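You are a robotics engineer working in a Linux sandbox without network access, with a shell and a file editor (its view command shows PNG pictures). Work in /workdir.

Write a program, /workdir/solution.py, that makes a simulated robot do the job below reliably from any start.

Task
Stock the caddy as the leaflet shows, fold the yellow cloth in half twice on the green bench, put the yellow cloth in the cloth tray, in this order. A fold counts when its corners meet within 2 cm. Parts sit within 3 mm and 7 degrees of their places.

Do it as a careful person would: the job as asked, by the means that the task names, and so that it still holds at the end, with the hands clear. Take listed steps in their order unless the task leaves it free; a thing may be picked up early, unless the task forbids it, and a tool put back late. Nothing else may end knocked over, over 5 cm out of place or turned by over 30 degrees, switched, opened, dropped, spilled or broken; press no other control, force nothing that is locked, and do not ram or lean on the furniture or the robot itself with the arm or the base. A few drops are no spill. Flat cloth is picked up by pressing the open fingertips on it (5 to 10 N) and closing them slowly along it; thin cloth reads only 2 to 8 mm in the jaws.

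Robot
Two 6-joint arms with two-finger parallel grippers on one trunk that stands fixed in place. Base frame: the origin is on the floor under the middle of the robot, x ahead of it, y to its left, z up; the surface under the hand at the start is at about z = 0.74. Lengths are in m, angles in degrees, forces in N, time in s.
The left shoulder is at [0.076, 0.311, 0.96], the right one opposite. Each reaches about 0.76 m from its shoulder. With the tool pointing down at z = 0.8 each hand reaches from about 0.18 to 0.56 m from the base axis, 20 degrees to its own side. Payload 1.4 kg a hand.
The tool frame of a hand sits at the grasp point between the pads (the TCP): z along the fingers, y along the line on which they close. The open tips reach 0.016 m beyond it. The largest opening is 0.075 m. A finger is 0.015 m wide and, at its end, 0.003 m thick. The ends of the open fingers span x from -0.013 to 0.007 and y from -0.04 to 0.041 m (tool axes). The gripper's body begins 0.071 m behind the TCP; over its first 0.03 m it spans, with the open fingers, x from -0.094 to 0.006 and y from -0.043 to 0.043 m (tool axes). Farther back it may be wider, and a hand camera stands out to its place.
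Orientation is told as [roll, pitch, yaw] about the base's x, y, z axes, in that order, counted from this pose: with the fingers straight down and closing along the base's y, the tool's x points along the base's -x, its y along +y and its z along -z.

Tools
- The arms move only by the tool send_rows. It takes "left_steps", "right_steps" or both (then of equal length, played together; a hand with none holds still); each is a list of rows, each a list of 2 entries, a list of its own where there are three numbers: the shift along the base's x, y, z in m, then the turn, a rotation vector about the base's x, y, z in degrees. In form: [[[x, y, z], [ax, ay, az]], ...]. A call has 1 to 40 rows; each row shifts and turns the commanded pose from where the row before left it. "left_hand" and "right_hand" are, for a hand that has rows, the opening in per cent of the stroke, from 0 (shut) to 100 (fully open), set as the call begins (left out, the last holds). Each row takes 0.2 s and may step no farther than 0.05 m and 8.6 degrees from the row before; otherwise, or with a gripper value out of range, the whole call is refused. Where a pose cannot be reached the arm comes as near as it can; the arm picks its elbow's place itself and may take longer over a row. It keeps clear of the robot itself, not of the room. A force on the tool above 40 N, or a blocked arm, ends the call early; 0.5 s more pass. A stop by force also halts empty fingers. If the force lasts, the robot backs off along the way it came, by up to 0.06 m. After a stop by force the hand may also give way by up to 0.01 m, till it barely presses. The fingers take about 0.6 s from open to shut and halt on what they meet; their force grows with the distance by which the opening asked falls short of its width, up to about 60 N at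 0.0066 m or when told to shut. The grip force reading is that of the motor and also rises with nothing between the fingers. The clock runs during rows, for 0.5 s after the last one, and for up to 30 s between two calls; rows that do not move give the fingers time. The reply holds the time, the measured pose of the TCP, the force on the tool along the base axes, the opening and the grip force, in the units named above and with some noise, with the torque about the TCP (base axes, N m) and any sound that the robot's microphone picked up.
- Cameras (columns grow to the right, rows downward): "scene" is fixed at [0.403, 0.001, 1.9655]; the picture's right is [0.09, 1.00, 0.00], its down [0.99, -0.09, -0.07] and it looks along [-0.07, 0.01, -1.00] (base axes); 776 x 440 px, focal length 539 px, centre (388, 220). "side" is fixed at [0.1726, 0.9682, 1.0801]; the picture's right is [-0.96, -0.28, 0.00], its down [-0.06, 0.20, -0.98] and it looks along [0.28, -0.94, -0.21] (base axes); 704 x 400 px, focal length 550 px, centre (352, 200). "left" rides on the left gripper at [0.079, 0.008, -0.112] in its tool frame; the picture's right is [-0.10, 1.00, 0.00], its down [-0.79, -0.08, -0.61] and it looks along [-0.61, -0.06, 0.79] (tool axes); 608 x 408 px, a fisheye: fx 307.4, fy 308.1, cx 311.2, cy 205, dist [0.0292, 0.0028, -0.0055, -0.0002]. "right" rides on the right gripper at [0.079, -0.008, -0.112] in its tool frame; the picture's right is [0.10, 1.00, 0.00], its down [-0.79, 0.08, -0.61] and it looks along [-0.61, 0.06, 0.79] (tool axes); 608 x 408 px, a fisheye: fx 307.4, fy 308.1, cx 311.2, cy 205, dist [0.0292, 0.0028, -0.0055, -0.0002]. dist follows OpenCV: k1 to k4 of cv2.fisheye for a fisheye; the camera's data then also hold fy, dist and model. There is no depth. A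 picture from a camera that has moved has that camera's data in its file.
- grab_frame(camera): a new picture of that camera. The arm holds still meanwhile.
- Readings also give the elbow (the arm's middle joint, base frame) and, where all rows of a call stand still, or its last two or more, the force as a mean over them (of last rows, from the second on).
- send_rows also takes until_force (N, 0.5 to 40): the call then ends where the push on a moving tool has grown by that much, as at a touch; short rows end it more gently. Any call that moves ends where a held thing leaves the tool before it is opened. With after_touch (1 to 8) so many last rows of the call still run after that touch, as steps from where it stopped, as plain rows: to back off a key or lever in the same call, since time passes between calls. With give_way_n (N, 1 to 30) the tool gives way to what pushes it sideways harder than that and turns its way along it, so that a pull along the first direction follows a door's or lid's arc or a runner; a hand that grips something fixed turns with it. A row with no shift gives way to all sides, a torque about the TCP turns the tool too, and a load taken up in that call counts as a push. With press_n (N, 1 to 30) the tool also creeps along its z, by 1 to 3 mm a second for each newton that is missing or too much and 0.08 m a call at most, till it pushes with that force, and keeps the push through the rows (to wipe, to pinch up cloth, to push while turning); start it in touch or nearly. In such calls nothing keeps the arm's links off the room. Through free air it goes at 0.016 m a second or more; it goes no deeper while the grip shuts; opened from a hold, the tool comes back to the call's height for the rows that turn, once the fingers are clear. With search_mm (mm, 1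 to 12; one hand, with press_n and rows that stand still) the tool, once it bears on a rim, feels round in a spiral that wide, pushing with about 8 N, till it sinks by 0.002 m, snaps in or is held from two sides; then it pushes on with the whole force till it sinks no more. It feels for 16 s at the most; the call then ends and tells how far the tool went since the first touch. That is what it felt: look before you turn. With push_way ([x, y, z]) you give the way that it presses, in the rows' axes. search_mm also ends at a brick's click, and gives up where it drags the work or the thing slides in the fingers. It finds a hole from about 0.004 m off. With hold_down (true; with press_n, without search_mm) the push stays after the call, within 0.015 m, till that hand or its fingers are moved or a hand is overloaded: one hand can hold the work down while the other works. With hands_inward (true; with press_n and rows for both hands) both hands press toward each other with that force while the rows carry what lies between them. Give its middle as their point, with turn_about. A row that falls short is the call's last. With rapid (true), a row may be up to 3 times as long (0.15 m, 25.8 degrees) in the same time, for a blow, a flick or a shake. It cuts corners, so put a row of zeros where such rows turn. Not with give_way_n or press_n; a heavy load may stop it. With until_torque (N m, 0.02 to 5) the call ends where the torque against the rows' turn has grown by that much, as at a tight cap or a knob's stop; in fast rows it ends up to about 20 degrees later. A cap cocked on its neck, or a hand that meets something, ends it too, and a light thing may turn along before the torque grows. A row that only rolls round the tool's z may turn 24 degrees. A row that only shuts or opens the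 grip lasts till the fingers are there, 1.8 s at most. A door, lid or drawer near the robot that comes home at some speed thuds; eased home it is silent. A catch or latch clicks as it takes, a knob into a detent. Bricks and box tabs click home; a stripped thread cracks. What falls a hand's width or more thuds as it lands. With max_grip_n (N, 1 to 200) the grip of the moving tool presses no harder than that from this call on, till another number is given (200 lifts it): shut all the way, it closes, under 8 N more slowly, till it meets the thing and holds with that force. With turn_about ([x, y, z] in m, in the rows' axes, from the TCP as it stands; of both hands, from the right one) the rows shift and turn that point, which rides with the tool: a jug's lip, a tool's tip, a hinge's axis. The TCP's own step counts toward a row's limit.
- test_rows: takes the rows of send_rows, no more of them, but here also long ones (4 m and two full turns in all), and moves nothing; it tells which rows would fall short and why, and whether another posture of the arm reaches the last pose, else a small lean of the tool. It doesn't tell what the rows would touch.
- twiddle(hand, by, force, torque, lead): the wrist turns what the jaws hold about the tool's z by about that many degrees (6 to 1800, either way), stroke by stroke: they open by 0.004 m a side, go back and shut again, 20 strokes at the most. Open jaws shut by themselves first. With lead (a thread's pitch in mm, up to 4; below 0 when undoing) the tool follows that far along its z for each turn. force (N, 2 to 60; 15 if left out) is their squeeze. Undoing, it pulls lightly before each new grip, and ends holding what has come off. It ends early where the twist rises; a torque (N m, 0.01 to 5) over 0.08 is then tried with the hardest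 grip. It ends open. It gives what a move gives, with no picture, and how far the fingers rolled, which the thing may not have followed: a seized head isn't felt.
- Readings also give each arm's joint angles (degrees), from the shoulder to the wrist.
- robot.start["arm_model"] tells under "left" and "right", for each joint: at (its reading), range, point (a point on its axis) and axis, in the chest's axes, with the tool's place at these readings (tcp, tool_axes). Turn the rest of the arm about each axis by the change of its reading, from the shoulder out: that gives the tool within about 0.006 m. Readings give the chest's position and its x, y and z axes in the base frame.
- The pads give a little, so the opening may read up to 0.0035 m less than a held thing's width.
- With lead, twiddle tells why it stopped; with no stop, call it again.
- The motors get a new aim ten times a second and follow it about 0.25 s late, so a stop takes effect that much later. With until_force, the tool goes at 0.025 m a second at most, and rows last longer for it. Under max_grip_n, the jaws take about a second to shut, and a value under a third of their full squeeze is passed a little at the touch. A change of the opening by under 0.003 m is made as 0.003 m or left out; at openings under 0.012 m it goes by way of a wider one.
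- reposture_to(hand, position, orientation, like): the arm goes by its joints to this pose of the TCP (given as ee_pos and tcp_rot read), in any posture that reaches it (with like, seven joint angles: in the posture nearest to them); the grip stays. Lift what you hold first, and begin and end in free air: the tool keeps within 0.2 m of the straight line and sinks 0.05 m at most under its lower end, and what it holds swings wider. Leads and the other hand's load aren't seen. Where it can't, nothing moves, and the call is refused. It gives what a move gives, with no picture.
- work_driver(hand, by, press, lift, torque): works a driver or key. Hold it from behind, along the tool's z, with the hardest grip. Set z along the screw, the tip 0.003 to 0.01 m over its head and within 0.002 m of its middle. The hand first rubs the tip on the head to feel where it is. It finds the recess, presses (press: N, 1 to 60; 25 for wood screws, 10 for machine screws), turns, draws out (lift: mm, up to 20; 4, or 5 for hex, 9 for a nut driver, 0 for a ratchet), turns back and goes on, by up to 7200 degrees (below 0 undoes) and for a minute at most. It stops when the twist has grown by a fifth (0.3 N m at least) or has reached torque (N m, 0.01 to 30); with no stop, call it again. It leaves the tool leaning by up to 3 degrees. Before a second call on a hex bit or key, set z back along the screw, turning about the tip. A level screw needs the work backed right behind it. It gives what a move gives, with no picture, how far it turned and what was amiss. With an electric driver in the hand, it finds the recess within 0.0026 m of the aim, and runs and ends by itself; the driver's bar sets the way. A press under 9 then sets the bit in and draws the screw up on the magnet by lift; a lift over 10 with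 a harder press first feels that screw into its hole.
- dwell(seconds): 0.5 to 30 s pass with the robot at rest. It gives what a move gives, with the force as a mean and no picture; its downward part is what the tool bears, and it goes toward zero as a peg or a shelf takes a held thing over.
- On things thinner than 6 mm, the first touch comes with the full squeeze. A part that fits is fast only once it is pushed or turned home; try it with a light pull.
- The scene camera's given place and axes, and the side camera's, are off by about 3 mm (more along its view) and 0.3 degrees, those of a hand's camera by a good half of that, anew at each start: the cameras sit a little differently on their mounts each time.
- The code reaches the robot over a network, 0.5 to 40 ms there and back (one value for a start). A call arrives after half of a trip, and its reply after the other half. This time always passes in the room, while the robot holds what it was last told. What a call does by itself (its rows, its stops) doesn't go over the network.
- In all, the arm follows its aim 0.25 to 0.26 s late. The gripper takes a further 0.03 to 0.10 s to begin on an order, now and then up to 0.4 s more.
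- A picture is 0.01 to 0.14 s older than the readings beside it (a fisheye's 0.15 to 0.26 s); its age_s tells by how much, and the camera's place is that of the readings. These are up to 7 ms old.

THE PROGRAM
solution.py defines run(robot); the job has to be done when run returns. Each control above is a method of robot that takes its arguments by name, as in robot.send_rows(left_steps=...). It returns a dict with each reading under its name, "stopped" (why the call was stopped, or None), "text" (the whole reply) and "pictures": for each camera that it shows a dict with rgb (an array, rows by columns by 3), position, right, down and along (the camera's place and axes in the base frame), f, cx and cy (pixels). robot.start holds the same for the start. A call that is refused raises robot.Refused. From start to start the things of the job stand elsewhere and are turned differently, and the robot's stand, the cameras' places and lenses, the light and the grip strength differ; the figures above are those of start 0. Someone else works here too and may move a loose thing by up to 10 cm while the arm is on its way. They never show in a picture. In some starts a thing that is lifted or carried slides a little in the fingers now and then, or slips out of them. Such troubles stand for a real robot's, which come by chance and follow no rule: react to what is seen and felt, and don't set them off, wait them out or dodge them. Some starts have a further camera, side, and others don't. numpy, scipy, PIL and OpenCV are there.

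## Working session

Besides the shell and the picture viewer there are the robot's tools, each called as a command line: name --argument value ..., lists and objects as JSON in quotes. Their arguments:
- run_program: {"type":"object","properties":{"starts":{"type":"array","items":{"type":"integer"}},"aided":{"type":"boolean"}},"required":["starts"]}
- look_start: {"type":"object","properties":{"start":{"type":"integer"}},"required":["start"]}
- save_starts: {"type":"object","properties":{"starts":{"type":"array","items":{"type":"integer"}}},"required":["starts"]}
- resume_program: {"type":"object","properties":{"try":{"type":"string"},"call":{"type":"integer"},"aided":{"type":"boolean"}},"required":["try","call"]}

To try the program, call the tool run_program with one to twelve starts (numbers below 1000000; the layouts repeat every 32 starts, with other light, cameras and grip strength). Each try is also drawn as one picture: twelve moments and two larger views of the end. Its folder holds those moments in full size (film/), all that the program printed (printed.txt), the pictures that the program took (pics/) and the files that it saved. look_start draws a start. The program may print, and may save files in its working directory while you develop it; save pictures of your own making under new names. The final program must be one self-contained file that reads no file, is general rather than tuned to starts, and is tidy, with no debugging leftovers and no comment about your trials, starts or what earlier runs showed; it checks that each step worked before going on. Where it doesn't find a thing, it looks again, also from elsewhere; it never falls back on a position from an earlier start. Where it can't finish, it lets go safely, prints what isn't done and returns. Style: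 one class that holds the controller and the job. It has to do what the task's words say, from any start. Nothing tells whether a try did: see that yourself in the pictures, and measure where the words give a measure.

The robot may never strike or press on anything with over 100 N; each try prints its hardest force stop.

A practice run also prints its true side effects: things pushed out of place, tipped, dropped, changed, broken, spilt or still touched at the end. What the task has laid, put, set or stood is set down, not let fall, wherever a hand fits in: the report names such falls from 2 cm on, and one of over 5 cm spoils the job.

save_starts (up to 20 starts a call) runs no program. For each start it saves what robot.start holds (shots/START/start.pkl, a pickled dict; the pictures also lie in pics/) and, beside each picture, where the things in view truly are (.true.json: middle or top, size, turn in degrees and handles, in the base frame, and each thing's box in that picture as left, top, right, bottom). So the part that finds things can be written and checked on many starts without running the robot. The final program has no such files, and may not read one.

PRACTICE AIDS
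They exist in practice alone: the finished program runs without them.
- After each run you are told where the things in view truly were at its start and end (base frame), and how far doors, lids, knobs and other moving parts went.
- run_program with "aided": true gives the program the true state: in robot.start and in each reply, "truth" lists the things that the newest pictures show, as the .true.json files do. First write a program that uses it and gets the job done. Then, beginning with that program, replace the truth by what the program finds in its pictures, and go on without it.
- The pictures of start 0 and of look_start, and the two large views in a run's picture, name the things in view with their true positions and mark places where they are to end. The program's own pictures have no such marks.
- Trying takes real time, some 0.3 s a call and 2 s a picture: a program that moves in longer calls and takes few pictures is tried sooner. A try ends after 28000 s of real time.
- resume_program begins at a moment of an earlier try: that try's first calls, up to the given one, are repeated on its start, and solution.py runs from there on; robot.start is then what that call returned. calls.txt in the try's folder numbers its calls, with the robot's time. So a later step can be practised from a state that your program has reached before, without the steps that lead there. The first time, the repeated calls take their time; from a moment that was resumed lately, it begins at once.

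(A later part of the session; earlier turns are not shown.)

```bash
cd /workdir; cat src/b_vision.py
```

```text
# ---------------------------------------------------------------- pictures

# A tone is (log red/green, log blue/green, log brightness), each less that of the bench. A colour is
# a streak in the first two, from its pale end to its deep one, with a width and a range of brightness.
COLOURS = {
    "bench": ((0, 0), (0, 0), 0.07, -0.8, 0.35), "grey": ((0.2, 0.11), (0.25, 0.21), 0.07, -1.5, 1.3),
    "white": ((0.2, 0.11), (0.23, 0.2), 0.1, 0.2, 1.5), "label": ((0.19, 0.07), (0.13, 0.31), 0.09, -0.8, 0.4),
    "black": ((0.07, 0.04), (0.25, 0.11), 0.17, -3, -0.65), "murky": ((0.02, -0.04), (0.42, -0.19), 0.12, -1.9, -0.6),
    "brown": ((0.35, -0.04), (0.74, -0.34), 0.13, -2, -0.45), "yellow": ((0.32, -0.42), (0.34, -0.9), 0.17, -1, 0.7),
    "orange": ((0.7, -0.28), (0.9, -1.0), 0.14, -0.9, 0.6), "red": ((0.72, -0.02), (1.27, -0.16), 0.15, -1.8, 0.1),
    "purple": ((0.16, 0.3), (0.54, 0.81), 0.11, -1.6, -0.3), "blue": ((-0.06, 0.45), (-0.38, 0.91), 0.17, -1.5, 0.4),
    "green": ((-0.22, -0.14), (-0.58, -0.39), 0.11, -1.2, 0.3),
}


def likeness(tones, colour, shade=0.0):
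    """How well tones match a colour, from 0 to 1. shade is how much darker it may be than in the open."""
    pale, deep, width, darkest, brightest = COLOURS[colour]
    red, blue, light = tones[..., 0] - pale[0], tones[..., 1] - pale[1], tones[..., 2]
    dr, db = deep[0] - pale[0], deep[1] - pale[1]
    depth = np.clip((red * dr + blue * db) / (dr ** 2 + db ** 2 + 1e-9), 0, 1)
    aside = np.maximum(np.hypot(red - depth * dr, blue - depth * db) - width, 0)
    return np.exp(-((aside / 0.04) ** 2 + ((light - np.clip(light, darkest - shade, brightest)) / 0.15) ** 2) / 2)


def camera_pose(picture):
    return pose(picture["position"], Rotation.from_matrix(
        np.array([picture["right"], picture["down"], picture["along"]]).T).as_matrix())


def view_of(picture, usual_tone):
    """A picture made ready for measuring. usual_tone stands in where little of the bench shows."""
    rgb = picture["rgb"].astype(np.float32)
    logs = np.log(cv2.GaussianBlur(rgb, (0, 0), 0.8) + 8)
    tones = np.dstack([logs[..., 0] - logs[..., 1], logs[..., 2] - logs[..., 1], logs.mean(2)])
    bench = (tones[..., 0] < -0.1) & (tones[..., 0] > -0.42) & (tones[..., 1] < 0.02) & (tones[..., 2] > 3.5)
    tone = np.median(tones[bench], 0) if bench.sum() > 4000 else usual_tone
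    tones -= tone
    weight, light = (cv2.blur(cv2.blur(layer.astype(np.float32), (61, 61)), (61, 61))
                     for layer in (bench, bench * tones[..., 2]))
    tones[..., 2] -= light / (weight + 0.01)
    return Bag(image=cv2.GaussianBlur(np.log(rgb + 20), (0, 0), 0.6), tones=tones, tone=tone,
               clear=np.ones(bench.shape, np.uint8), pose=camera_pose(picture), shade=0.0,
               focal=np.array([picture["f"], picture.get("fy", picture["f"])]),
               centre=np.array([picture["cx"], picture["cy"]]),
               fisheye=np.array(picture["dist"]) if picture.get("model") == "fisheye" else None)


def pixels(view, points):
    """Where points, given in the camera's axes, show in its picture."""
    if view.fisheye is None:
        return points[..., :2] / np.maximum(points[..., 2:], 1e-3) * view.focal + view.centre
    aside = np.maximum(np.hypot(points[..., 0], points[..., 1]), 1e-9)
    angle = np.minimum(np.arctan2(aside, points[..., 2]), 1.5)
    bent = angle * np.polyval([*view.fisheye[::-1], 1], angle ** 2)
    return points[..., :2] * (bent / aside)[..., None] * view.focal + view.centre


def project(view, points):
    return pixels(view, apply(inv(view.pose), points))


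def sample(image, spots):
    """The image's values at pixel positions of any shape; zero outside it."""
    flat = spots.reshape(-1, 2).astype(np.float32)
    padded = np.resize(flat, (len(flat) // 1024 + 1, 1024, 2)) if len(flat) else np.zeros((1, 1024, 2), np.float32)
    values = cv2.remap(image, padded, None, cv2.INTER_LINEAR).reshape(-1, *image.shape[2:])
    return values[:len(flat)].reshape(spots.shape[:-1] + image.shape[2:])


def mask_out(view, hulls):
    """Marks the picture's rim and what lies behind convex pieces, given by their corners, as not clear."""
    for corners in hulls:
        points = (corners[:, None] + np.linspace(0, 1, 4)[:, None, None, None] * (corners - corners[:, None]))
        outline = cv2.convexHull(np.clip(project(view, points.reshape(-1, 3)), -4000, 4000).astype(np.int32))
        cv2.fillConvexPoly(view.clear, outline, 0)
    if view.fisheye is not None:
        view.clear &= cv2.circle(np.zeros_like(view.clear), tuple(int(c) for c in view.centre), 340, 1, -1)
    view.clear = cv2.erode(view.clear, np.ones((9, 9), np.uint8), borderValue=0)


def colour_support(view, kind, points, normals, shifts=0, seen=True):
    """How well the colours agree with a kind whose skin lies at points, which may hold many placings."""
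    spots = project(view, points) + shifts
    weights = np.maximum((unit(view.pose[:3, 3] - points) * normals).sum(-1) - 0.15, 0) * seen
    total = weights.sum(-1) + 1e-6
    weights = weights * sample(view.clear, spots)
    tones = sample(view.tones, spots)
    matches, shares = [], []
    for colour, band in kind.bands:
        area = weights[..., band].sum(-1)
        matches.append((weights[..., band] * likeness(tones[..., band, :], colour, view.shade)).sum(-1) / (area + 1e-6))
        shares.append(np.minimum(area / total, 0.15) + 1e-6)
    logs = (np.log(np.array(matches) + 0.1) * shares).sum(0) / np.sum(shares, 0)
    return (np.exp(logs) - 0.1) * np.minimum(weights.sum(-1) / total / 0.3, 1)


def contrast(change):
    """The size of a change in the log image, counting colour more than brightness."""
    light = change.mean(-1, keepdims=True)
    return np.sqrt(light[..., 0] ** 2 + 3 * ((change - light) ** 2).sum(-1))


def firmness(slope):
    return slope ** 2 / (slope ** 2 + 0.04 ** 2)


def visible_edges(view, kind, frame, others):
    """The visible edge points in the kind's frame, their pixels, their normals there, and the share in view."""
    eye = view.pose[:3, 3]
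    step = 4 * norm(eye - apply(frame, kind.middle)) / view.focal[0]
    points, directions = edges(kind.shape, apply(inv(frame), eye), max(step, kind.reach / 25))
    own = ~hidden(apply(frame, points), eye, [(kind, frame)])
    points, directions = points[own], directions[own]
    spots = project(view, apply(frame, points))
    along = unit(project(view, apply(frame, points + 1e-4 * directions)) - spots)
    keep = sample(view.clear, spots) > 0
    keep[keep] = ~hidden(apply(frame, points[keep]), eye, others)
    return points[keep], spots[keep], along[keep, ::-1] * (-1, 1), keep.sum() / max(len(keep), 1)


def nearest_edges(offsets, slopes, expected, spread):
    """On each profile across an edge, the firm step nearest to where it is expected, and its weight."""
    peaks = (slopes[:, 1:-1] >= slopes[:, :-2]) & (slopes[:, 1:-1] > slopes[:, 2:])
    merit = peaks * firmness(slopes[:, 1:-1]) * np.exp(-0.5 * ((offsets[1:-1] - expected[:, None]) / spread) ** 2)
    row, best = np.arange(len(slopes)), merit.argmax(1)
    before, top, after = (slopes[row, best + k] for k in range(3))
    fine = np.clip(0.25 * (before - after) / np.minimum(before - 2 * top + after, -1e-9), -0.25, 0.25)
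    return offsets[best + 1] + fine, merit[row, best]


def best_shift(view, kind, frame, spots, normals, radius):
    """The shift in the picture, within a radius, at which a kind's edges and colours agree best."""
    span = np.arange(-radius, radius + 0.1, max(1.0, radius / 24))
    shifts = lattice(span, span)
    shifts = shifts[norm(shifts, axis=1) <= radius, None]
    few = slice(None, None, len(spots) // 150 + 1)
    at, across = spots[few] + shifts, normals[few]
    support = firmness(contrast(sample(view.image, at + across) - sample(view.image, at - across)) / 2)
    merit = (support * sample(view.clear, at)).mean(1) * (1 - 0.2 * (norm(shifts[:, 0], axis=1) / radius) ** 2)
    likely = np.argsort(-merit)[:150]
    colours = colour_support(view, kind, apply(frame, kind.points), kind.normals @ frame[:3, :3].T, shifts[likely])
    return shifts[likely[np.argmax(merit[likely] * (0.3 + colours))], 0]


def register(view, kind, frame, covariance, others):
    """Fits a kind's edges to the picture, starting from a pose with the covariance of its twist.

    Gives None if too little of it would show; else the twist found, its covariance, the share
    of the thing that is in view, and how well its edges and colours agree with the picture.
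    """
    twist, information, offsets = np.zeros(6), inv(covariance), np.arange(-7, 7.1, 0.5)
    for stage, spread in enumerate((None, 2.5, 1.6, 1.0)):
        placed = frame @ nudge(twist)
        points, spots, normals, share = visible_edges(view, kind, placed, others)
        if len(points) < 10 or share < 0.15:
            return None
        moved = [project(view, apply(frame @ nudge(twist + step), points)) for step in 1e-5 * np.eye(6)]
        jacobian = np.stack([((there - spots) * normals).sum(1) / 1e-5 for there in moved], 1)
        if stage == 0:
            radius = 3.5 * np.sqrt(np.percentile(((jacobian @ covariance) * jacobian).sum(1), 80))
            if radius > 3:
                shift = best_shift(view, kind, placed, spots, normals, min(radius, 60))
                weighted = jacobian.T / len(points)
                twist = np.linalg.solve(information + weighted @ jacobian, weighted @ (normals @ shift))
            continue
        line = spots[:, None] + np.arange(-7.5, 7.6, 0.5)[:, None] * normals[:, None]
        beside = normals[:, None, ::-1] * (-1, 1)
        profile = sum(sample(view.image, line + k * beside) for k in (-1.5, 0, 1.5)) / 3
        slopes, start = contrast(profile[:, 2:] - profile[:, :-2]), twist
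        for _ in range(3):
            found, weights = nearest_edges(offsets, slopes, jacobian @ (twist - start), spread)
            weighted = jacobian.T * weights
            posterior = inv(information + weighted @ jacobian)
            twist = posterior @ weighted @ (found + jacobian @ start)
    placed = frame @ nudge(twist)
    points = apply(placed, kind.points)
    colours = colour_support(view, kind, points, kind.normals @ placed[:3, :3].T,
                             seen=~hidden(points, view.pose[:3, 3], others))
    return Bag(twist=twist, covariance=posterior, pose=placed, share=share, edges=weights.mean(),
               quality=weights.mean() * np.sqrt(max(colours, 0)), surprise=np.sqrt(twist @ information @ twist))


def convincing(fit, least=0.33):
    return fit is not None and fit.edges > 0.42 and fit.quality > least


def resting(kind, lying):
    """A kind's poses on the bench about the vertical through its middle: upright, or on its side."""
    if not lying:
        yaws = [0] if kind.round else np.arange(0, 90 if kind is TRAY else 180, 7.5) * DEG
        return [pose(TABLE * UP, rot_z(yaw)) for yaw in yaws]
    return [pose((TABLE + kind.half[0]) * UP, rot_z(yaw) @ rot_y(np.pi / 2)) @ pose(-kind.middle[2] * UP)
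            for yaw in np.arange(0, 360, 12) * DEG]


def resting_doubt(frame, shift, yaw, tipping=0.2 * DEG):
    """The covariance of the twist of a thing that rests on the bench, but only roughly at this pose."""
    axes = np.kron(np.eye(2), frame[:3, :3])
    return axes.T @ np.diag(np.square([shift, shift, 0.08 * tipping, tipping, tipping, yaw])) @ axes


def on_bench(view, points):
    """The share of the clear ones among points, along their last axis but one, that show bench or cloth."""
    spots = project(view, points)
    clear, tones = sample(view.clear, spots), sample(view.tones, spots)
    return (clear * np.maximum(likeness(tones, "bench"), likeness(tones, "yellow"))).sum(-1) / (clear.sum(-1) + 1)


def detect(view, kind, places, others, lying=False):
    """The best convincing fit of a kind that rests on the bench near any of the places, or None."""
    large = kind in (CADDY, TRAY)
    offsets = np.c_[places, np.zeros(len(places))]
    radius = kind.reach if lying else norm(kind.half) if not kind.round else kind.half[0]
    ring = np.array([heading_vector(angle) for angle in np.arange(0, 360, 18) * DEG])
    surround = np.minimum(on_bench(view, offsets[:, None] + (radius + 10 * MM) * ring + TABLE * UP) / 0.55, 1)
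    core = offsets[:, None] + 0.6 * kind.half.min() * ring[::4] + TABLE * UP
    core = core + UP * (kind.half[0] if lying else kind.middle[2] * np.linspace(0.5, 1.8, 5)[:, None])
    promising = (surround > 0.5) & (on_bench(view, core) < (0.3 if large else 0.7))
    offsets, surround = offsets[promising], surround[promising]
    few = np.random.default_rng(0).permutation(len(kind.points))[:50 if large else 140]
    sketch = Bag(bands=[(colour, band[few]) for colour, band in kind.bands])
    frames, merits, fits = resting(kind, lying), [], []
    for frame in frames:
        merits.append(surround * colour_support(view, sketch, apply(frame, kind.points[few]) + offsets[:, None],
                                                kind.normals[few] @ frame[:3, :3].T))
        if not lying and not kind.round:
            margin = apply(frame, loop(kind.shape[0], 12 * MM, 0, kind.reach / 3)[0])
            merits[-1] *= 0.5 + 0.5 * on_bench(view, margin + offsets[:, None])
    merits = np.array(merits)
    for _ in range(6):
        if merits.size == 0 or merits.max() < 0.2:
            break
        which, where = np.unravel_index(merits.argmax(), merits.shape)
        merits[:, norm(offsets - offsets[where], axis=1) < 0.3 * kind.reach] = 0
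        for spin in (0, 180) if kind is CADDY else (0,) if large or kind.round else (0, -15, 15, -30, 30):
            frame = pose(offsets[where], rot_z(spin * DEG)) @ frames[which]
            yaw = 0.01 * DEG if kind.round and not lying else 6 * DEG
            fit = register(view, kind, frame, resting_doubt(frame, 4 * MM, yaw), others)
            if convincing(fit, 0.47) and fit.share > 0.4 and not overlaps(kind, fit.pose, others):
                fits.append(fit)
    return max(fits, key=lambda fit: fit.quality, default=None)


def overlaps(kind, frame, others):
    middle = apply(frame, kind.middle)
    return any((abs(apply(inv(there), middle)[:2]) < other.half + 0.4 * kind.half.min()).all()
               and abs(apply(inv(there), middle)[2]) < other.height + 0.04 for other, there in others)


def table_map(view, layer, height=TABLE, cell=CELL):
    """A layer of the picture laid out on a level plane, and the place of each of its cells."""
    xs, ys = np.arange(0.1, 1.1, cell), np.arange(-0.85, 0.85, cell)
    places = lattice(xs, ys, [height]).reshape(len(xs), len(ys), 3)
    return sample(layer.astype(np.float32), project(view, places)), places


def largest_patch(mask):
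    count, labels, stats, _ = cv2.connectedComponentsWithStats(mask.astype(np.uint8))
    return labels == 1 + stats[1:, cv2.CC_STAT_AREA].argmax() if count > 1 else np.zeros(mask.shape, bool)


def find_leaflet(view, others):
    """The four corners of the leaflet that leans back behind the work, foot first, or None."""
    paper, places = table_map(view, likeness(view.tones, "white") * view.clear)
    bench = largest_patch(table_map(view, likeness(view.tones, "bench"))[0] > 0.5).astype(np.uint8)
    cv2.fillConvexPoly(bench, cv2.convexHull(cv2.findNonZero(bench)), 1)
    paper = (paper > 0.3) & (places[..., 0] > 0.56) & (bench > 0)
    for kind, frame in others:
        paper &= (abs(apply(inv(frame), places)[..., :2]) > kind.half + 0.012).any(-1)
    paper = largest_patch(cv2.morphologyEx(paper.astype(np.uint8), cv2.MORPH_CLOSE, np.ones((5, 5), np.uint8)))
    if paper.sum() < 300:
        return None
    hull = cv2.approxPolyDP(cv2.convexHull(places[paper][:, :2].astype(np.float32)), 0.008, True)[:, 0]
    sides = [(a, b) for a, b in zip(hull, np.roll(hull, -1, 0)) if a[1] - b[1] > max(1.7 * abs(a[0] - b[0]), 0.12)]
    if not sides:
        return None
    foot = np.c_[np.array(min(sides, key=lambda side: side[0][0] + side[1][0])), [TABLE] * 2]
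    return np.r_[foot, foot + 0.125 * np.cross(UP, unit(foot[1] - foot[0])) + 0.265 * UP]
```

```bash
cd /workdir; cat src/c_core.py; cat src/build.sh
```

```text
# ---------------------------------------------------------------- the job

# Standard deviations of an arm's errors: joint offsets, play, sag for each m of lever,
# what wanders with the posture, and the twist of the camera on its mount.
ARM_DOUBT = np.array([[1.6 * DEG] * 6, [0.15 * DEG] * 5 + [0.4 * DEG], [0.01 * DEG] + [2.5 * DEG] * 2 + [6 * DEG] * 3,
                      [0.2 * DEG] * 6, [1.5 * MM] * 3 + [0.2 * DEG] * 3])
USUAL_PLAY = np.array([0.25, 0.1, 0.15, 0.15, 0.2, 0.3]) * DEG
SCENE_DOUBT = np.array([3 * MM, 3 * MM, 6 * MM] + [0.3 * DEG] * 3)
HAND_WEIGHT_AT = np.array([-0.035, 0.0, -0.1])
STILL = [[0.0] * 3] * 2
# Grasps as (the fingers' tilt against the item's axis in degrees, how far the TCP stays off that axis in mm).
UPRIGHT_GRASPS = [(tilt, 0) for tilt in (10, 0, 16, 22, 28, 32, 36, 40, 44, 48, 54)]
LYING_GRASPS = [(tilt, back) for back in (2, 6, 10, 14) for tilt in (58, 64, -50, -56, 90, -90)]


class Job:
    """Moves the arms, keeps track of the things, and does the steps of the job.

    A step that goes wrong raises RuntimeError; the loop round it looks again and tries anew.
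    """

    def __init__(self, robot):
        self.robot = robot
        sizes = {"scene": 6, **dict.fromkeys(HANDS, ARM_DOUBT.size), **dict.fromkeys(KINDS, 6)}
        ends = np.cumsum(list(sizes.values()))
        self.slot = {name: slice(end - size, end) for (name, size), end in zip(sizes.items(), ends)}
        self.errors = np.zeros(ends[-1])
        self.doubt = np.diag(np.r_[SCENE_DOUBT, ARM_DOUBT.ravel(), ARM_DOUBT.ravel(), np.zeros(6 * len(KINDS))] ** 2)
        pictures = robot.start["pictures"]
        self.scene_pose = camera_pose(pictures["scene"])
        self.tone = dict.fromkeys(("scene", *HANDS), np.array([-0.2, -0.18, 4.6], np.float32))
        self.arms, self.things, self.leaflet, self.view, self.bare = {}, {}, None, None, None
        for hand in HANDS:
            tool = read_tool(robot.start, hand)
            q = inverse(hand, tool)
            self.arms[hand] = Bag(q=q, aim=tool, way=np.zeros(6), slack=np.zeros(6), opening=STROKE,
                                  mount=inv(tool) @ camera_pose(pictures[hand]))
            self.errors[self.slot[hand]].reshape(5, 6)[1] = USUAL_PLAY
            self.note_joints(hand, q)

    # ---- where things are

    def link_error(self, hand, errors, slack, lever):
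        offset, play, sag, wander, _ = errors[self.slot[hand]].reshape(5, 6)
        return offset - play * slack + sag * lever + wander

    def joints(self, hand, errors=None):
        """The true joint angles of an arm."""
        arm = self.arms[hand]
        return arm.q + self.link_error(hand, self.errors if errors is None else errors, arm.slack, arm.lever)

    def frame(self, name, errors=None):
        """The true pose of a hand's tool or of a thing; None is the base."""
        errors = self.errors if errors is None else errors
        if name is None:
            return np.eye(4)
        if name in HANDS:
            return forward(name, self.joints(name, errors))
        thing = self.things[name]
        return self.frame(thing.parent, errors) @ thing.local @ nudge(errors[self.slot[name]])

    def eye(self, camera, errors=None):
        errors = self.errors if errors is None else errors
        mounted = self.scene_pose if camera == "scene" else self.frame(camera, errors) @ self.arms[camera].mount
        return mounted @ nudge(errors[self.slot[camera]][-6:])

    def sensitivity(self, function, *names):
        """How the pose that function makes of the errors twists with each one that bears on the names."""
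        columns, names = set(), list(names)
        for name in filter(None, names):
            columns.update(range(len(self.errors))[self.slot[name]])
            names += [self.things[name].parent] if name in self.things else []
        now, matrix = function(self.errors), np.zeros((6, len(self.errors)))
        for column in columns:
            step = inv(now) @ function(self.errors + 1e-6 * (np.arange(len(self.errors)) == column))
            matrix[:, column] = step[[0, 1, 2, 2, 0, 1], [3, 3, 3, 1, 2, 0]] / 1e-6
        return matrix

    def enter(self, name, parent, frame, doubt):
        """Starts afresh on a thing that is at about this pose."""
        slot = self.slot[name]
        self.things[name] = Bag(parent=parent, local=inv(self.frame(parent)) @ frame)
        self.errors[slot] = self.doubt[slot] = self.doubt[:, slot] = 0
        self.doubt[slot, slot] = doubt

    def attach(self, name, parent):
        """From now on the thing rides with a hand or the caddy, or with None stands on the bench."""
        def local(errors):
            return inv(self.frame(parent, errors)) @ self.frame(name, errors)

        change = np.eye(len(self.errors))
        change[self.slot[name]] = self.sensitivity(local, name, parent)
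        self.things[name] = Bag(parent=parent, local=local(self.errors))
        self.errors[self.slot[name]] = 0
        self.doubt = change @ self.doubt @ change.T

    def loosen(self, name, doubt):
        self.doubt[self.slot[name], self.slot[name]] += doubt

    def bodies(self, *but):
        return [(KINDS[name], self.frame(name)) for name in self.things if name not in but]

    def children(self, parent):
        return [name for name, thing in self.things.items() if thing.parent == parent]

    # ---- looking

    def measure(self, camera, name, extra=None):
        """Fits a thing to the newest picture and, if that convinces, learns from it.

        extra is further doubt about the thing's pose, which is kept only if the fit convinces.
        """
        def relative(errors):
            return inv(self.eye(camera, errors)) @ self.frame(name, errors)

        kind, view, frame = KINDS[name], self.view, self.frame(name)
        view.pose = self.eye(camera)
        sight = apply(inv(frame), view.pose[:3, 3]) - kind.middle
        if norm(project(view, apply(frame, kind.middle)) - view.centre) > 420 or camera in HANDS and norm(sight) > 0.42:
            return None
        extra = np.zeros((6, 6)) if extra is None else extra
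        matrix = self.sensitivity(relative, camera, name)
        blur = 0.3 * norm(sight) / view.focal[0]
        flaw = np.diag([blur ** 2] * 3 + [(blur / kind.reach) ** 2] * 3)
        flaw[:3, :3] += np.outer(sight, sight) * (blur / kind.reach) ** 2 * 4
        prior = matrix @ self.doubt @ matrix.T + extra + flaw
        fit = register(view, kind, frame, prior, self.bodies(name))
        if convincing(fit) and fit.surprise < 6:
            self.loosen(name, extra)
            gain = self.doubt @ matrix.T @ inv(prior)
            linear = relative(self.errors) @ nudge(fit.twist)
            self.errors += gain @ fit.twist
            self.errors += gain @ (difference(relative(self.errors), linear) - flaw @ inv(prior) @ fit.twist)
            self.doubt -= gain @ (prior - fit.covariance) @ gain.T
            self.doubt = (self.doubt + self.doubt.T) / 2
            view.seen[name], view.pose = fit, self.eye(camera)
        return fit

    def look(self, camera):
        """Takes a picture and measures the known things in it. Gives the names of those seen."""
        picture = self.robot.grab_frame(camera=camera)["pictures"][camera]
        if camera in HANDS:
            self.note_joints(camera, inverse(camera, camera_pose(picture) @ inv(self.arms[camera].mount)))
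        view = self.view = view_of(picture, self.tone[camera])
        self.tone[camera], view.pose, view.seen, view.camera = view.tone, self.eye(camera), {}, camera
        hulls = [self.leaflet] if camera == "scene" and self.leaflet is not None else []
        for hand, arm in self.arms.items():
            if hand == camera:
                view.shade = 0.8
                own = hand_hulls(arm.gap)
                hulls += [apply(self.frame(hand), hull) for hull in own[:1] + own[len(HAND_BOXES):]]
            else:
                hulls += arm_hulls(hand, self.joints(hand), arm.gap)
        mask_out(view, hulls)
        for name in KINDS:
            if name in self.things and self.things[name].parent in HANDS:
                self.measure_held(camera, name)
            elif name in self.things:
                self.measure(camera, name, resting_doubt(self.frame(name), 0.25 * MM, 0.1 * DEG, tipping=0))
        return set(view.seen)

    def measure_held(self, camera, name):
        """Measures a thing in the fingers, allowing for ever larger slides until a fit convinces."""
        if camera != self.things[name].parent:
            return
        closing = self.frame(name)[:3, :3].T @ self.frame(camera)[:3, 1]
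        grip = apply(inv(self.frame(name)), self.frame(camera)[:3, 3])
        pivoting = np.r_[np.cross(grip, closing), closing]
        for slide, swing in ((0.5 * MM, 0.7 * DEG), (4 * MM, 4 * DEG), (8 * MM, 10 * DEG)):
            extra = np.diag(np.square([0.3 * slide] * 2 + [slide] + [0.2 * swing] * 3))
            self.measure(camera, name, extra + np.outer(pivoting, pivoting) * swing ** 2)
            if name in self.view.seen:
                return

    def find(self, name, within=None, lying=False, better_than=0.0):
        """Searches the newest picture for a thing on the bench: everywhere, or within a distance of its last place."""
        step = (8 if name in ("caddy", "tray") else 5) * MM
        if within is not None:
            places = apply(self.frame(name), KINDS[name].middle)[:2] + lattice(*[np.arange(-within, within, step)] * 2)
        else:
            places = lattice(np.arange(0.18, 0.82, step), np.arange(-0.78 if name == "tray" else -0.2, 0.75, step))
        if self.leaflet is not None:
            behind = unit(self.leaflet[2] - self.leaflet[0])[:2]
            places = places[(places - self.leaflet[0, :2]) @ behind < -0.01]
        fit = detect(self.view, KINDS[name], places, self.bodies(name, *self.children(name)), lying)
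        if fit is None or fit.quality < better_than:
            return False
        yaw = 0 if KINDS[name].round and not lying else 5 * DEG
        self.enter(name, None, fit.pose, resting_doubt(fit.pose, 10 * MM, yaw))
        self.measure(self.view.camera, name)
        return True

    # ---- moving

    def note_joints(self, hand, q, turned_at=None):
        """Takes in a new reading of the motors; turned_at is where each one last set out in its present way."""
        arm, wander = self.arms[hand], self.slot[hand].start + 18 + np.arange(6)
        play = np.maximum(self.errors[self.slot[hand]][6:12], 0.1 * DEG)
        since, slack = turned_at or (arm.q, arm.slack)
        kept = np.exp(-norm(q - arm.q) / (30 * DEG))
        self.errors[wander] *= kept
        self.doubt[wander] *= kept
        self.doubt[:, wander] *= kept
        self.doubt[wander, wander] += (1 - kept ** 2) * ARM_DOUBT[3] ** 2 + (0.05 * DEG) ** 2
        arm.q, arm.slack = q, np.clip(slack + (q - since) / play, -1, 1)
        arm.lever = -levers(hand, q, HAND_WEIGHT_AT)[:, 2]
        arm.gap = getattr(arm, "gap", STROKE)

    def note_reply(self, reply, turned_at=None):
        for hand, arm in self.arms.items():
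            self.note_joints(hand, inverse(hand, read_tool(reply, hand)), (turned_at or {}).get(hand))
            arm.gap, arm.force = reply[hand + "_finger_gap"], np.array(reply[hand + "_ft_force"])

    def take_aim(self, hand):
        """Makes the commanded pose, which is unknown at first and after a stop, the present one."""
        arm = self.arms[hand]
        arm.aim = forward(hand, arm.q)
        angles = Rotation.from_matrix(arm.aim[:3, :3] @ FINGERS_DOWN).as_euler("xyz", degrees=True)
        try:
            self.note_reply(self.robot.reposture_to(hand=hand, position=arm.aim[:3, 3].tolist(), orientation=angles.tolist()))
        except self.robot.Refused:
            pass

    def send(self, rows, turned_at=None, **options):
        """Plays rows, given for each hand. A call that ends early is a setback."""
        for first in range(0, len(next(iter(rows.values()))), 40):
            reply = self.robot.send_rows(**{hand + "_steps": steps[first:first + 40] for hand, steps in rows.items()},
                                         **options)
            trouble = reply["stopped"] or next((line for line in reply["text"].split("\n") if "out of reach" in line), None)
            if trouble:
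                self.note_reply(reply)
                for hand in rows:
                    self.take_aim(hand)
                raise RuntimeError(trouble)
        self.note_reply(reply, turned_at)

    def follow(self, paths, pace=0.04, push=None, settle=1):
        """Moves the hands together through equally many true joint angles, by at most pace in a row.

        The commands lead the joints by their friction and play. push is a force, and the point
        in the tool's frame where it acts, that the hands are to bear on something at the end.
        """
        aims, turned_at = {}, {}
        for hand, path in paths.items():
            arm, before = self.arms[hand], self.joints(hand)
            since, slack, aims[hand] = arm.q.copy(), arm.slack.copy(), [arm.aim]
            for q in path:
                way = np.clip(arm.way + (q - before) / (0.08 * DEG), -1, 1)
                motors = q - self.link_error(hand, self.errors, way, -levers(hand, q, HAND_WEIGHT_AT)[:, 2])
                turning = (way * arm.way < 0) & (q is not path[0])
                since[turning], slack[turning] = (before - q + motors)[turning], arm.way[turning]
                arm.way, before = way, q
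                lead = JOINT_LAG * way
                if push is not None and q is path[-1]:
                    lead = lead + levers(hand, q, push[1]) @ push[0] / JOINT_STIFFNESS
                aims[hand].append(forward(hand, motors + lead))
            arm.aim, turned_at[hand] = aims[hand][-1], (since, slack)
        rows = {hand: [] for hand in paths}
        for k in range(len(next(iter(paths.values())))):
            steps = {hand: row_between(aims[hand][k], aims[hand][k + 1]) for hand in paths}
            count = int(max(max(norm(shift) / pace, norm(spin) / 8) for shift, spin in steps.values())) + 1
            for hand, step in steps.items():
                rows[hand] += [(step / count).tolist()] * count
        self.send({hand: steps + [STILL] * settle for hand, steps in rows.items()}, turned_at)

    def move(self, goals, **options):
        """Moves the hands straight to true poses."""
        count = int(max(norm(goal[:3, 3] - self.frame(hand)[:3, 3]) for hand, goal in goals.items()) / 0.03) + 1
        self.follow({hand: straight(hand, self.frame(hand), goal, count) for hand, goal in goals.items()}, **options)

    def grip(self, openings, force=200, rows=2):
        for hand, opening in openings.items():
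            self.arms[hand].opening = min(opening, STROKE)
        self.send({hand: [STILL] * rows for hand in openings}, max_grip_n=force,
                  **{hand + "_hand": 100 * self.arms[hand].opening / STROKE for hand in openings})

    def obstacles(self, *but):
        """Points on everything that stands on the bench."""
        points = [apply(self.frame(name), KINDS[name].points) for name, thing in self.things.items()
                  if name not in but and thing.parent not in HANDS]
        if self.leaflet is not None:
            points += [midpoints(low, high, 0.02) for low, high in
                       zip(np.linspace(*self.leaflet[:2], 22), np.linspace(*self.leaflet[2:], 22))]
        return np.concatenate(points + [np.zeros((1, 3))])

    def room(self, hand, tool, obstacles):
        """The clearance of a hand, and of what it carries, at a pose."""
        near = obstacles[norm(obstacles - tool[:3, 3], axis=1) < 0.22]
        gaps = [hand_distance(apply(inv(tool), near), self.arms[hand].gap).min(initial=1),
                apply(tool, HAND_CORNERS)[:, 2].min() - TABLE]
        for name in self.children(hand):
            carried = tool @ inv(self.frame(hand)) @ self.frame(name)
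            gaps += [distance(KINDS[name].shape, apply(inv(carried), near)).min(initial=1),
                     apply(carried, KINDS[name].points)[:, 2].min() - TABLE]
        return min(gaps)

    def way_to(self, hand, goal):
        """Joint angles up from here, across as low as is clear of the things, and down to the goal."""
        start, obstacles, best = self.frame(hand), self.obstacles(), None
        for height in np.arange(min(start[2, 3], goal[2, 3]), 1.06, 0.02):
            ends = [shifted(end, max(height - end[2, 3], 0) * UP) for end in (start, goal)]
            first, last = (inverse(hand, end) for end in ends)
            across = np.linspace(first, last, int(abs(last - first).max() / (5 * DEG)) + 2)
            tools = [forward(hand, q) for q in across]
            spare = min(min(self.room(hand, tool, obstacles) - 0.022, body_margin(hand, tool) + 0.005) for tool in tools)
            if best is None or spare > best[0]:
                rise = straight(hand, start, ends[0]) if height > start[2, 3] else []
                descent = straight(hand, ends[1], goal) if height > goal[2, 3] else []
                best = spare, rise + list(across[1:]) + descent
            if spare > 0:
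                break
        return best[1]

    def travel(self, goals):
        """Takes the hands to true poses over everything that stands in between."""
        paths = {hand: self.way_to(hand, goal) for hand, goal in goals.items()}
        count = max(len(path) for path in paths.values())
        self.follow({hand: path + [path[-1].copy() for _ in range(count - len(path))] for hand, path in paths.items()})

    def park(self, *hands):
        """Draws the hands back beside the shoulders: out of the scene camera's way, yet clear of the wall on the right."""
        headings = {"left": 80 * DEG, "right": -52 * DEG}
        self.travel({hand: pose(SHOULDER[hand] + 0.23 * heading_vector(headings[hand]) + 0.02 * UP,
                                leaning(headings[hand], 10 * DEG)) for hand in hands})

    def peer(self, hand, place, side=0.0):
        """Looks at a place on the bench from above, with the fingers just beyond it and out of the way."""
        toward = place - SHOULDER[hand]
        tilt, short = (np.interp(norm(toward[:2]), (0.42, 0.62), span) for span in ((10 * DEG, 30 * DEG), (0.03, 0.12)))
        heading = bearing(toward) + side
        position = SHOULDER[hand] + np.clip(norm(toward[:2]) - short, 0.25, 0.55) * heading_vector(heading) - 0.04 * UP
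        self.travel({hand: pose(position, leaning(heading, tilt))})
        return self.look(hand)
#!/bin/bash
cd /workdir/src; cat a_*.py b_*.py $(ls c_*.py d_*.py e_*.py f_*.py 2>/dev/null) > ../dev/main.py
cat ../dev/main.py $(for f in "$@"; do echo ../dev/$f; done) > ../solution.py
```

```bash
cd /workdir; cat src/d_caddy.py; cat dev/dbg.py; cat dev/x2.py; cat dev/ov.py; cat dev/ovm.py
```

```text
    # ---- finding the things

    def look_from_above(self):
        """Parks the arms and brings all that the scene camera shows up to date."""
        self.park(*HANDS)
        seen = self.look("scene")
        for name in KINDS:
            if name in self.things and name not in seen and self.things[name].parent is None:
                self.find(name, within=0.14) or self.find(name)
            elif name not in self.things:
                self.find(name)
            if name == "tray" and self.leaflet is None:
                self.leaflet = find_leaflet(self.view, self.bodies())
                mask_out(self.view, [] if self.leaflet is None else [self.leaflet])
        bench, places = table_map(self.view, likeness(self.view.tones, "bench") * self.view.clear)
        bench = cv2.medianBlur((bench > 0.3).astype(np.uint8), 3)
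        self.bare = np.dstack([places[..., :2], cv2.distanceTransform(bench, cv2.DIST_L2, 5) * CELL])[::5, ::5].reshape(-1, 3)

    def search_for(self, name):
        """Finds a thing that is not where it was: from above, then with a hand from several sides."""
        hand = "right" if name == "tray" else "left"
        last = self.frame(name)[:3, 3] if name in self.things else None
        if name in ITEMS:
            self.things.pop(name, None)
        if not self.children(hand):
            self.look_from_above()
            if name in self.view.seen or name in ITEMS and self.find(name, lying=True):
                return
        places = [] if last is None else [(last, 0.0), (last, 0.35), (last, -0.35)]
        places += [(SHOULDER[hand] + reach * heading_vector(angle * DEG), 0.0)
                   for reach in (0.3, 0.5) for angle in (30, 0, -20 if hand == "right" else -30)]
        for place, side in places:
            if name in self.peer(hand, place, side) or self.find(name) or name in ITEMS and self.find(name, lying=True):
                return
        raise RuntimeError(f"the {name} is nowhere to be seen")

    def confirm(self, hand, name):
        """Looks with a hand. True if the thing is where it was thought, False if it had to be found anew."""
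        lying = not self.upright(name)
        if name in self.look(hand):
            quality = self.view.seen[name].quality
            return name not in ITEMS or quality > 0.7 or not self.find(name, 0.015, lying, better_than=quality + 0.1)
        if not self.find(name, 0.14, lying):
            self.search_for(name)
        return False

    def upright(self, name):
        return self.frame(name)[2, 2] > 0.9

    # ---- choosing how to hold an item

    def socket(self, name):
        return self.frame("caddy") @ pose(np.r_[ITEMS[name].socket, FLOOR] * MM)

    @staticmethod
    def width(name, grasp):
        """An item's width between the fingers, which grasp it at this pose in its own frame."""
        kind = ITEMS[name]
        return 2 * (kind.half.max() if kind.round else abs(grasp[:2, 1]) @ kind.half)

    @staticmethod
    def strain(tool, opening, obstacles):
        """How awkward a pose of the left hand is; infinite if it is out of reach or too tight."""
        heights = apply(tool, HAND_CORNERS)[:, 2] - TABLE
        if heights.min() < 2 * MM or body_margin("left", tool) < 0:
            return np.inf
        q = inverse("left", tool)
        margin = min(joint_margin(q), joint_margin(inverse("left", shifted(tool, 0.04 * UP))))
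        if margin < 1.5 * DEG:
            return np.inf
        near = obstacles[norm(obstacles - tool[:3, 3], axis=1) < 0.2]
        room = min(hand_distance(apply(inv(tool), near), opening).min(initial=1), heights[:8 * len(HAND_BOXES)].min())
        if room < MM:
            return np.inf
        sight = np.linspace(apply(tool, HAND_CAMERA), tool[:3, 3] - 0.03 * UP, 12)[:-2]
        blocked = norm(near[:, None] - sight, axis=2).min(initial=1) < 12 * MM
        return (10 * MM / room) ** 2 + (8 * DEG / margin) ** 2 + blocked + norm(q[4:]) ** 2 / 2

    def best_placing(self, name, seat, grasp, obstacles):
        """The least strain with which a grasp sets an item on a seat, and the item's turn about its axis for that."""
        spins = [pose(rotation=rot_z(angle * DEG)) for angle in range(0, 360, 10 if ITEMS[name].round else 180)]
        strains = [self.strain(seat @ spin @ grasp, self.width(name, grasp) + 8 * MM, obstacles) for spin in spins]
        return min(strains), spins[np.argmin(strains)]

    @staticmethod
    def grasps(name, upright):
        """Groups of grasps in an item's frame, which hold it alike but for its symmetry, each with its strain."""
        kind = ITEMS[name]
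        for hold, (tilt, back) in itertools.product(kind.holds, UPRIGHT_GRASPS if upright else LYING_GRASPS):
            for headings in [np.arange(0, 360, 10)] if kind.round else [(0, 180), (90, 270)]:
                group = [pose((hold * UP - back * np.sign(tilt) * heading_vector(heading * DEG)) * MM,
                              leaning(heading * DEG, tilt * DEG)) for heading in headings]
                if hand_distance(apply(inv(group[0]), kind.points), STROKE).min() > 2 * MM:
                    yield group, (((tilt - 12) / 35) ** 2 if upright else (back / 8) ** 2) + abs(hold - kind.holds[0]) / 8

    def plan(self, name, start, seat):
        """The least strain with which an item goes from start to seat in one grasp, and that grasp."""
        obstacles = self.obstacles(name)
        best = Bag(strain=np.inf, grasp=None, seat=seat)
        for group, strain in self.grasps(name, min(start[2, 2], seat[2, 2]) > 0.9):
            if strain < best.strain:
                strain += self.best_placing(name, seat, group[0], obstacles)[0]
            if strain < best.strain:
                opening = self.width(name, group[0]) + 16 * MM
                strains = [strain + self.strain(start @ grasp, opening, obstacles) for grasp in group]
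                if min(strains) < best.strain:
                    best.strain, best.grasp = min(strains), group[np.argmin(strains)]
        return best

    def free_spots(self, name):
        """A few places on the bench, apart from each other, where the left hand has room to set an item down."""
        places, room = self.bare[:, :2], np.minimum(self.bare[:, 2] + 0.025, 0.1)
        room = np.minimum(room, cKDTree(self.obstacles(name)[:, :2]).query(places)[0])
        reach = norm(places - SHOULDER["left"][:2], axis=1)
        merit = np.where((room > 0.055) & (places[:, 0] > 0.25) & (reach < 0.5), room - 0.3 * abs(reach - 0.36), -1)
        spots = []
        while len(spots) < 3 and merit.max() > -1:
            spots.append(np.r_[places[merit.argmax()], 0])
            merit[norm(places - spots[-1][:2], axis=1) < 0.1] = -1
        return spots

    def stopovers(self, name, lying=False):
        """Poses on the bench, each with the strain that it takes to get the item from there into its socket."""
        options = []
        for spot in self.free_spots(name):
            standing = [shifted(frame, spot) for frame in resting(ITEMS[name], False)[::4]]
            standing = [(seat, self.plan(name, seat, self.socket(name)).strain) for seat in standing]
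            if lying:
                seat, strain = min(standing, key=lambda option: option[1])
                laid = [shifted(frame, spot) for frame in resting(ITEMS[name], True)[::3]]
                standing = [(frame, strain + self.plan(name, frame, seat).strain) for frame in laid]
            options += [option for option in standing if option[1] < np.inf]
        return options

    def route(self, name):
        """The next move of an item: into its socket if that is easy, else to a stopover on the bench."""
        start = self.frame(name)
        direct = self.plan(name, start, self.socket(name))
        moves = [(direct.strain, Bag(grasp=direct.grasp, seat=None))] if self.upright(name) else []
        for lying in (False,) if self.upright(name) else (False, True):
            if min((strain for strain, _ in moves), default=np.inf) > (8 if self.upright(name) else 30):
                for seat, onward in self.stopovers(name, lying):
                    move = self.plan(name, start, seat)
                    moves.append((move.strain + onward + 4, move))
        strain, move = min(moves, key=lambda option: option[0], default=(np.inf, None))
        if strain == np.inf:
            raise RuntimeError(f"there is no way to take hold of the {name}")
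        return move

    # ---- stocking the caddy

    def held(self, name):
        """The left tool's pose in the frame of an item."""
        return inv(self.frame(name)) @ self.frame("left")

    def pick(self, name, grasp):
        """Takes an item off the bench. False if it has moved meanwhile, so that the grasp must be chosen anew."""
        def goal(height):
            return shifted(self.frame(name) @ grasp, height * UP)

        width, planned = self.width(name, grasp), goal(0)
        self.grip({"left": width + 16 * MM})
        self.travel({"left": goal(0.075)})
        for height in (0.04, 0.0):
            if not self.confirm("left", name) or norm(goal(0)[:3, 3] - planned[:3, 3]) > 0.012:
                return False
            self.move({"left": goal(height)}, pace=0.015)
        for _ in range(3):
            if name not in self.look("left"):
                raise RuntimeError(f"the {name} is not between the fingers")
            if norm(goal(0)[:3, 3] - self.frame("left")[:3, 3]) < 3.5 * MM:
                break
            self.move({"left": goal(0)})
        self.grip({"left": 0}, force=ITEMS[name].squeeze, rows=5)
        if not 0.7 * width - 2 * MM < self.arms["left"].gap < width + 5 * MM:
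            raise RuntimeError(f"the fingers did not close on the {name}")
        self.attach(name, "left")
        closing = self.held(name)[:3, 1]
        self.things[name].local[1, 3] -= apply(inv(self.held(name)), self.held(name)[2, 3] * UP)[1]
        self.loosen(name, np.diag(np.square([0.5 * MM] * 3 + [1.5 * DEG] * 2 + [2 * DEG * (not ITEMS[name].round)]))
                    + np.outer(*[np.r_[closing * 2 * MM, 0, 0, 0]] * 2))
        self.look("left")
        self.move({"left": shifted(self.frame("left"), 0.03 * UP)}, pace=0.015)
        self.check_hold(name)
        return True

    def check_hold(self, name):
        """Looks with the left hand, makes sure that it still holds the item, and gives the names of the things seen."""
        for _ in range(2):
            seen = self.look("left")
            if name in seen and self.arms["left"].gap > ITEMS[name].half.min():
                return seen
        raise RuntimeError(f"the {name} has slipped")

    def let_go(self, name, parent, seat):
        """Opens the fingers from an item that rests on a seat, and draws them up."""
        self.grip({"left": self.width(name, self.held(name)) + 8 * MM}, rows=3)
        self.enter(name, parent, seat, resting_doubt(seat, (0.7 if parent else 3) * MM, 1 * DEG))
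        self.move({"left": shifted(self.frame("left"), 0.06 * UP)}, pace=0.015)
        if name not in self.look("left") and name not in self.look("left"):
            raise RuntimeError(f"the {name} did not stay where it was put")

    def set_down(self, name, seat=None):
        """Sets the held item on the bench, by default where it is easiest to carry on from."""
        options = [(seat, 0)] if seat is not None else self.stopovers(name) or self.stopovers(name, lying=True)
        placings = [(*self.best_placing(name, seat, self.held(name), self.obstacles()), seat, onward)
                    for seat, onward in options]
        strain, spin, seat, _ = min(placings, key=lambda placing: placing[0] + placing[3], default=[np.inf] * 4)
        if strain == np.inf:
            raise RuntimeError(f"there is no room to set the {name} down")
        self.travel({"left": shifted(seat @ spin, 0.03 * UP) @ self.held(name)})
        for height in (0.008, -0.002):
            self.check_hold(name)
            self.move({"left": shifted(seat @ spin, height * UP) @ self.held(name)}, pace=0.008)
        self.check_hold(name)
        self.let_go(name, None, shifted(seat @ spin, (self.frame(name) - seat)[:3, 3] * (1, 1, 0)))

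    def insert(self, name):
        """Puts the held item into its socket, or on the bench if the socket cannot be reached with this hold."""
        def lower(height, pace):
            self.move({"left": shifted(self.socket(name) @ spin, height * UP) @ self.held(name)}, pace=pace)
            if "caddy" not in self.check_hold(name) and "caddy" not in self.check_hold(name):
                raise RuntimeError("the caddy has been moved")
            return apply(inv(self.socket(name)), self.frame(name)[:3, 3])

        depth = (RIM - FLOOR) * MM
        strain, spin = self.best_placing(name, self.socket(name), self.held(name), self.obstacles())
        if strain == np.inf:
            return self.set_down(name)
        self.travel({"left": shifted(self.socket(name) @ spin, (depth + 0.03) * UP) @ self.held(name)})
        if not self.confirm("left", "caddy"):
            return
        for _ in range(8):
            if norm(lower(depth + 0.005, 0.012)[:2]) < 4 * MM and lower(depth - 0.009, 0.006)[2] < depth - 0.005:
                break
            lower(depth + 0.015, 0.012)
        else:
            raise RuntimeError(f"the {name} does not enter its socket")
        if not any(lower(-push, 0.008)[2] < 2.5 * MM for push in (0.002, 0.005, 0.008)):
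            raise RuntimeError(f"the {name} does not reach the bottom of its socket")
        self.let_go(name, "caddy", self.socket(name) @ spin)

    def stocked(self, name):
        return name in self.things and self.things[name].parent == "caddy"

    def regain(self, name):
        """After a setback: lifts the hand clear, and finds out whether it still holds the item or where that is."""
        holding = self.children("left") and self.arms["left"].gap > ITEMS[name].half.min()
        if not holding:
            self.grip({"left": min(self.arms["left"].gap + 12 * MM, STROKE)})
        self.move({"left": shifted(self.frame("left"), 0.035 * UP)}, pace=0.015)
        if holding:
            return
        self.enter(name, "caddy", self.socket(name), resting_doubt(self.socket(name), 0.7 * MM, 1 * DEG))
        self.peer("left", self.socket(name)[:3, 3])
        if not convincing(self.view.seen.get(name), 0.5):
            self.search_for(name)

    def stock(self, name):
        """Brings an item into its socket from wherever it is."""
        upset = False
        for _ in range(8):
            try:
                if upset:
                    upset = False
                    self.regain(name)
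                if name not in self.things:
                    self.search_for(name)
                if self.stocked(name):
                    return True
                if self.children("left"):
                    self.insert(name)
                    continue
                move = self.route(name)
                if self.pick(name, move.grasp) and move.seat is not None:
                    self.set_down(name, move.seat)
            except RuntimeError as trouble:
                print(f"{name}: {trouble}")
                upset = True
        return self.stocked(name) and not upset

    def stock_caddy(self):
        """Stocks the caddy in the leaflet's steps. Within a step the far sockets come first, which leaves most room."""
        self.look_from_above()
        for name in KINDS:
            if name not in self.things:
                self.search_for(name)
        for side in (0.3, -0.3):
            self.peer("left", self.frame("caddy")[:3, 3], side)
        for step in LEAFLET_STEPS:
            for name in sorted(step, key=lambda name: -norm(self.socket(name)[:2, 3] - SHOULDER["left"][:2])):
                if not self.stock(name):
                    raise RuntimeError(f"the {name} is not in the caddy")


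import pickle,time,traceback
np.set_printoptions(precision=1,suppress=True,linewidth=220)
TN={'caddy':'caddy','tray':'cloth tray','tissue pack':'blue tissue pack','dropper bottle':'dropper bottle','air blower':'red air blower','finger cot jar':'finger cot jar','swab tube':'swab tube','inspection torch':'purple inspection torch'}
LOG=[]
_print=print
def note(*a): LOG.append(' '.join(map(str,a)))
def print(*a,**k): note('PRINT',*a);_print(*[str(x)[:150] for x in a])
class Tap:
    def __init__(s,robot): s.r=robot;s.start=robot.start;s.Refused=robot.Refused;s.log=[('start',{},robot.start)];s.truth={};s.time=0;s.n=0
    def __getattr__(s,k):
        def f(**kw):
            r=getattr(s.r,k)(**kw);s.log.append((k,kw,r));s.time=r.get('time',s.time);s.n+=1
            for t in r.get('truth') or []:
                if t['name']!='cloth tray' or 'top' in t: s.truth[t['name']]=t
            if k!='test_rows':
                ex=[l for l in r['text'].split('\n') if k!='grab_frame' and (not l.startswith(('left_','right_','chest','time','left joints','right joints')))]
                if ex or r['stopped']: note('    TEXT',k,r['stopped'],ex)
            return r
        return f
class Dbg(Job):
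    def say(s,*a): note('[%d %.0f]'%(s.robot.n,s.robot.time),*a)
    def measure(s,camera,name,extra=None):
        f=Job.measure(s,camera,name,extra)
        if f is not None: s.notes.append('%s%s %.2f/%.2f/%.1f'%(name[:3],'' if name in s.view.seen else '!',f.edges,f.quality,f.surprise))
        return f
    notes=[]
    def look(s,camera):
        s.notes=[];t=time.time();r=Job.look(s,camera);s.say('look',camera,'%.1fs'%(time.time()-t),'; '.join(s.notes))
        s.robot.log.append(('state',dict(camera=camera,eye=s.eye(camera),frames={n:s.frame(n) for n in [*HANDS,*s.things]},seen=r,leaflet=s.leaflet,gap={h:s.arms[h].gap for h in HANDS},parents={n:t.parent for n,t in s.things.items()}),None));return r
    def find(s,name,*a,**k):
        s.notes=[];r=Job.find(s,name,*a,**k);s.say('find',name,a,k,r,s.frame(name)[:3,3]*1000 if r else '',s.notes);return r
    def follow(s,paths,**kw):
        Job.follow(s,paths,**kw)
        if VERBOSE: s.say('  move',*['%s %s err %s'%(h,s.frame(h)[:3,3]*1000,(s.frame(h)[:3,3]-forward(h,p[-1])[:3,3])*1000) for h,p in paths.items()])
    def terr(s,n):
        t=s.robot.truth.get(TN[n])
        if t is None: return None
        return (apply(s.frame(n),KINDS[n].height/2*UP)-t.get('centre',t.get('top')))*1000
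VERBOSE=False
def run(robot):
    tap=Tap(robot);j=Dbg(tap)
    try: experiment(j)
    except Exception as e: note(traceback.format_exc());_print('EXC',repr(e)[:200])
    finally: pickle.dump(tap.log,open('log.pkl','wb'));open('log.txt','w').write('\n'.join(LOG)+'\n')
def wrapm(name):
    f=getattr(Job,name)
    def g(s,*a,**k):
        t=time.time()
        try: r=f(s,*a,**k)
        except RuntimeError as e: s.say('<<',name,a[:1],'FAILED',e);raise
        if name=='route': s.say('== route',a[0],'tilt %.0f'%(np.arccos(-r.grasp[2,2])/DEG),None if r.seat is None else r.seat[:3,3]*1000,'%.1fs'%(time.time()-t))
        else: s.say('<<',name,a[:1],r,'gap %.1f'%(1000*s.arms['left'].gap))
        return r
    setattr(Dbg,name,g)
for n in ('route','pick','insert','set_down','regain','search_for','let_go'): wrapm(n)
_ch=Dbg.check_hold
def ch(s,n):
    r=_ch(s,n);e=apply(inv(s.socket(n)),s.frame(n)[:3,3])*1000
    if norm(e)<60: s.say('     at',n,e,'tip %.1f'%(np.arccos(min(1,s.frame(n)[2,2]))/DEG),'F',s.arms['left'].force)
    return r
Dbg.check_hold=ch
def experiment(j):
    for h in HANDS: j.take_aim(h)
    j.stock_caddy()
    j.look_from_above()
    print('STOCKED',sum(n in j.view.seen and j.stocked(n) for n in ITEMS))
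from main import *;import geo,sys,glob,pickle
def load(run):
    a=(str(run)+':*').split(':');return pickle.load(open(glob.glob('/workdir/runs/%03d_start%s'%(int(a[0]),a[1]))[0]+'/log.pkl','rb'))
def looks(log):
    out=[];n=0
    for k,kw,r in log:
        if k not in('state','start'): n+=1
        if k=='grab_frame': pic=r['pictures'][kw['camera']];tr=r.get('truth');m=n
        if k=='state': out.append((m,pic,kw,tr))
    return out
def draw(pic,st,k=1,dots=True,crop=None):
    v=view_of(pic,np.array([-.2,-.18,4.6],np.float32));v.pose=st['eye'];c=st['camera']
    if c in HANDS:
        own=hand_hulls(st['gap'][c]);mask_out(v,[apply(st['frames'][c],h) for h in own[:1]+own[3:]]+([] if st['leaflet'] is None else [st['leaflet']]))
    im=cv2.resize((255*(pic['rgb']/255.)**.8).astype(np.uint8),None,fx=k,fy=k,interpolation=cv2.INTER_CUBIC)
    if dots:
        m=cv2.resize(v.clear,None,fx=k,fy=k,interpolation=cv2.INTER_NEAREST);im[cv2.morphologyEx(m,cv2.MORPH_GRADIENT,np.ones((2,2)))>0]=(255,0,255)
        B={n:(KINDS[n],f) for n,f in st['frames'].items() if n in KINDS}
        for n,(kd,f) in B.items():
            for u in visible_edges(v,kd,f,[b for m,b in B.items() if m!=n])[1]: cv2.circle(im,tuple(np.round((u+.5)*k-.5).astype(int)),0 if k<2 else 1,(0,255,255) if n in st['seen'] else (255,80,80),-1)
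    if crop: im=im[int(crop[1]*k):int(crop[3]*k),int(crop[0]*k):int(crop[2]*k)]
    return im
if __name__=='__main__':
    L={m:(p,st) for m,p,st,tr in looks(load(sys.argv[1]))};ims=[];o=eval('dict(%s)'%(sys.argv[3] if len(sys.argv)>3 else ''));cols=o.pop('cols',2)
    for m in eval(sys.argv[2]):
        if m not in L: continue
        im=np.ascontiguousarray(draw(*L[m],**o));cv2.putText(im,str(m),(3,14),0,.5,(255,255,255),1);ims.append(im)
    g=geo.grid(ims,cols)
    if g.shape[1]>1300: g=cv2.resize(g,None,fx=1300/g.shape[1],fy=1300/g.shape[1],interpolation=cv2.INTER_AREA)
    geo.save(g,'a')
from ov import *
import ov
o=eval('dict(%s)'%(sys.argv[2] if len(sys.argv)>2 else ''));cols=o.pop('cols',3);ims=[]
for run,ms in eval(sys.argv[1]):
    L={m:(p,st) for m,p,st,tr in looks(load(run))}
    for m in ms:
        if m<0: m=sorted(L)[m]
        im=np.ascontiguousarray(draw(*L[m],**o));cv2.putText(im,'%s %d'%(run,m),(3,14),0,.5,(255,255,255),1);ims.append(im)
g=geo.grid(ims,cols)
if g.shape[1]>1300: g=cv2.resize(g,None,fx=1300/g.shape[1],fy=1300/g.shape[1],interpolation=cv2.INTER_AREA)
geo.save(g,'a')
```

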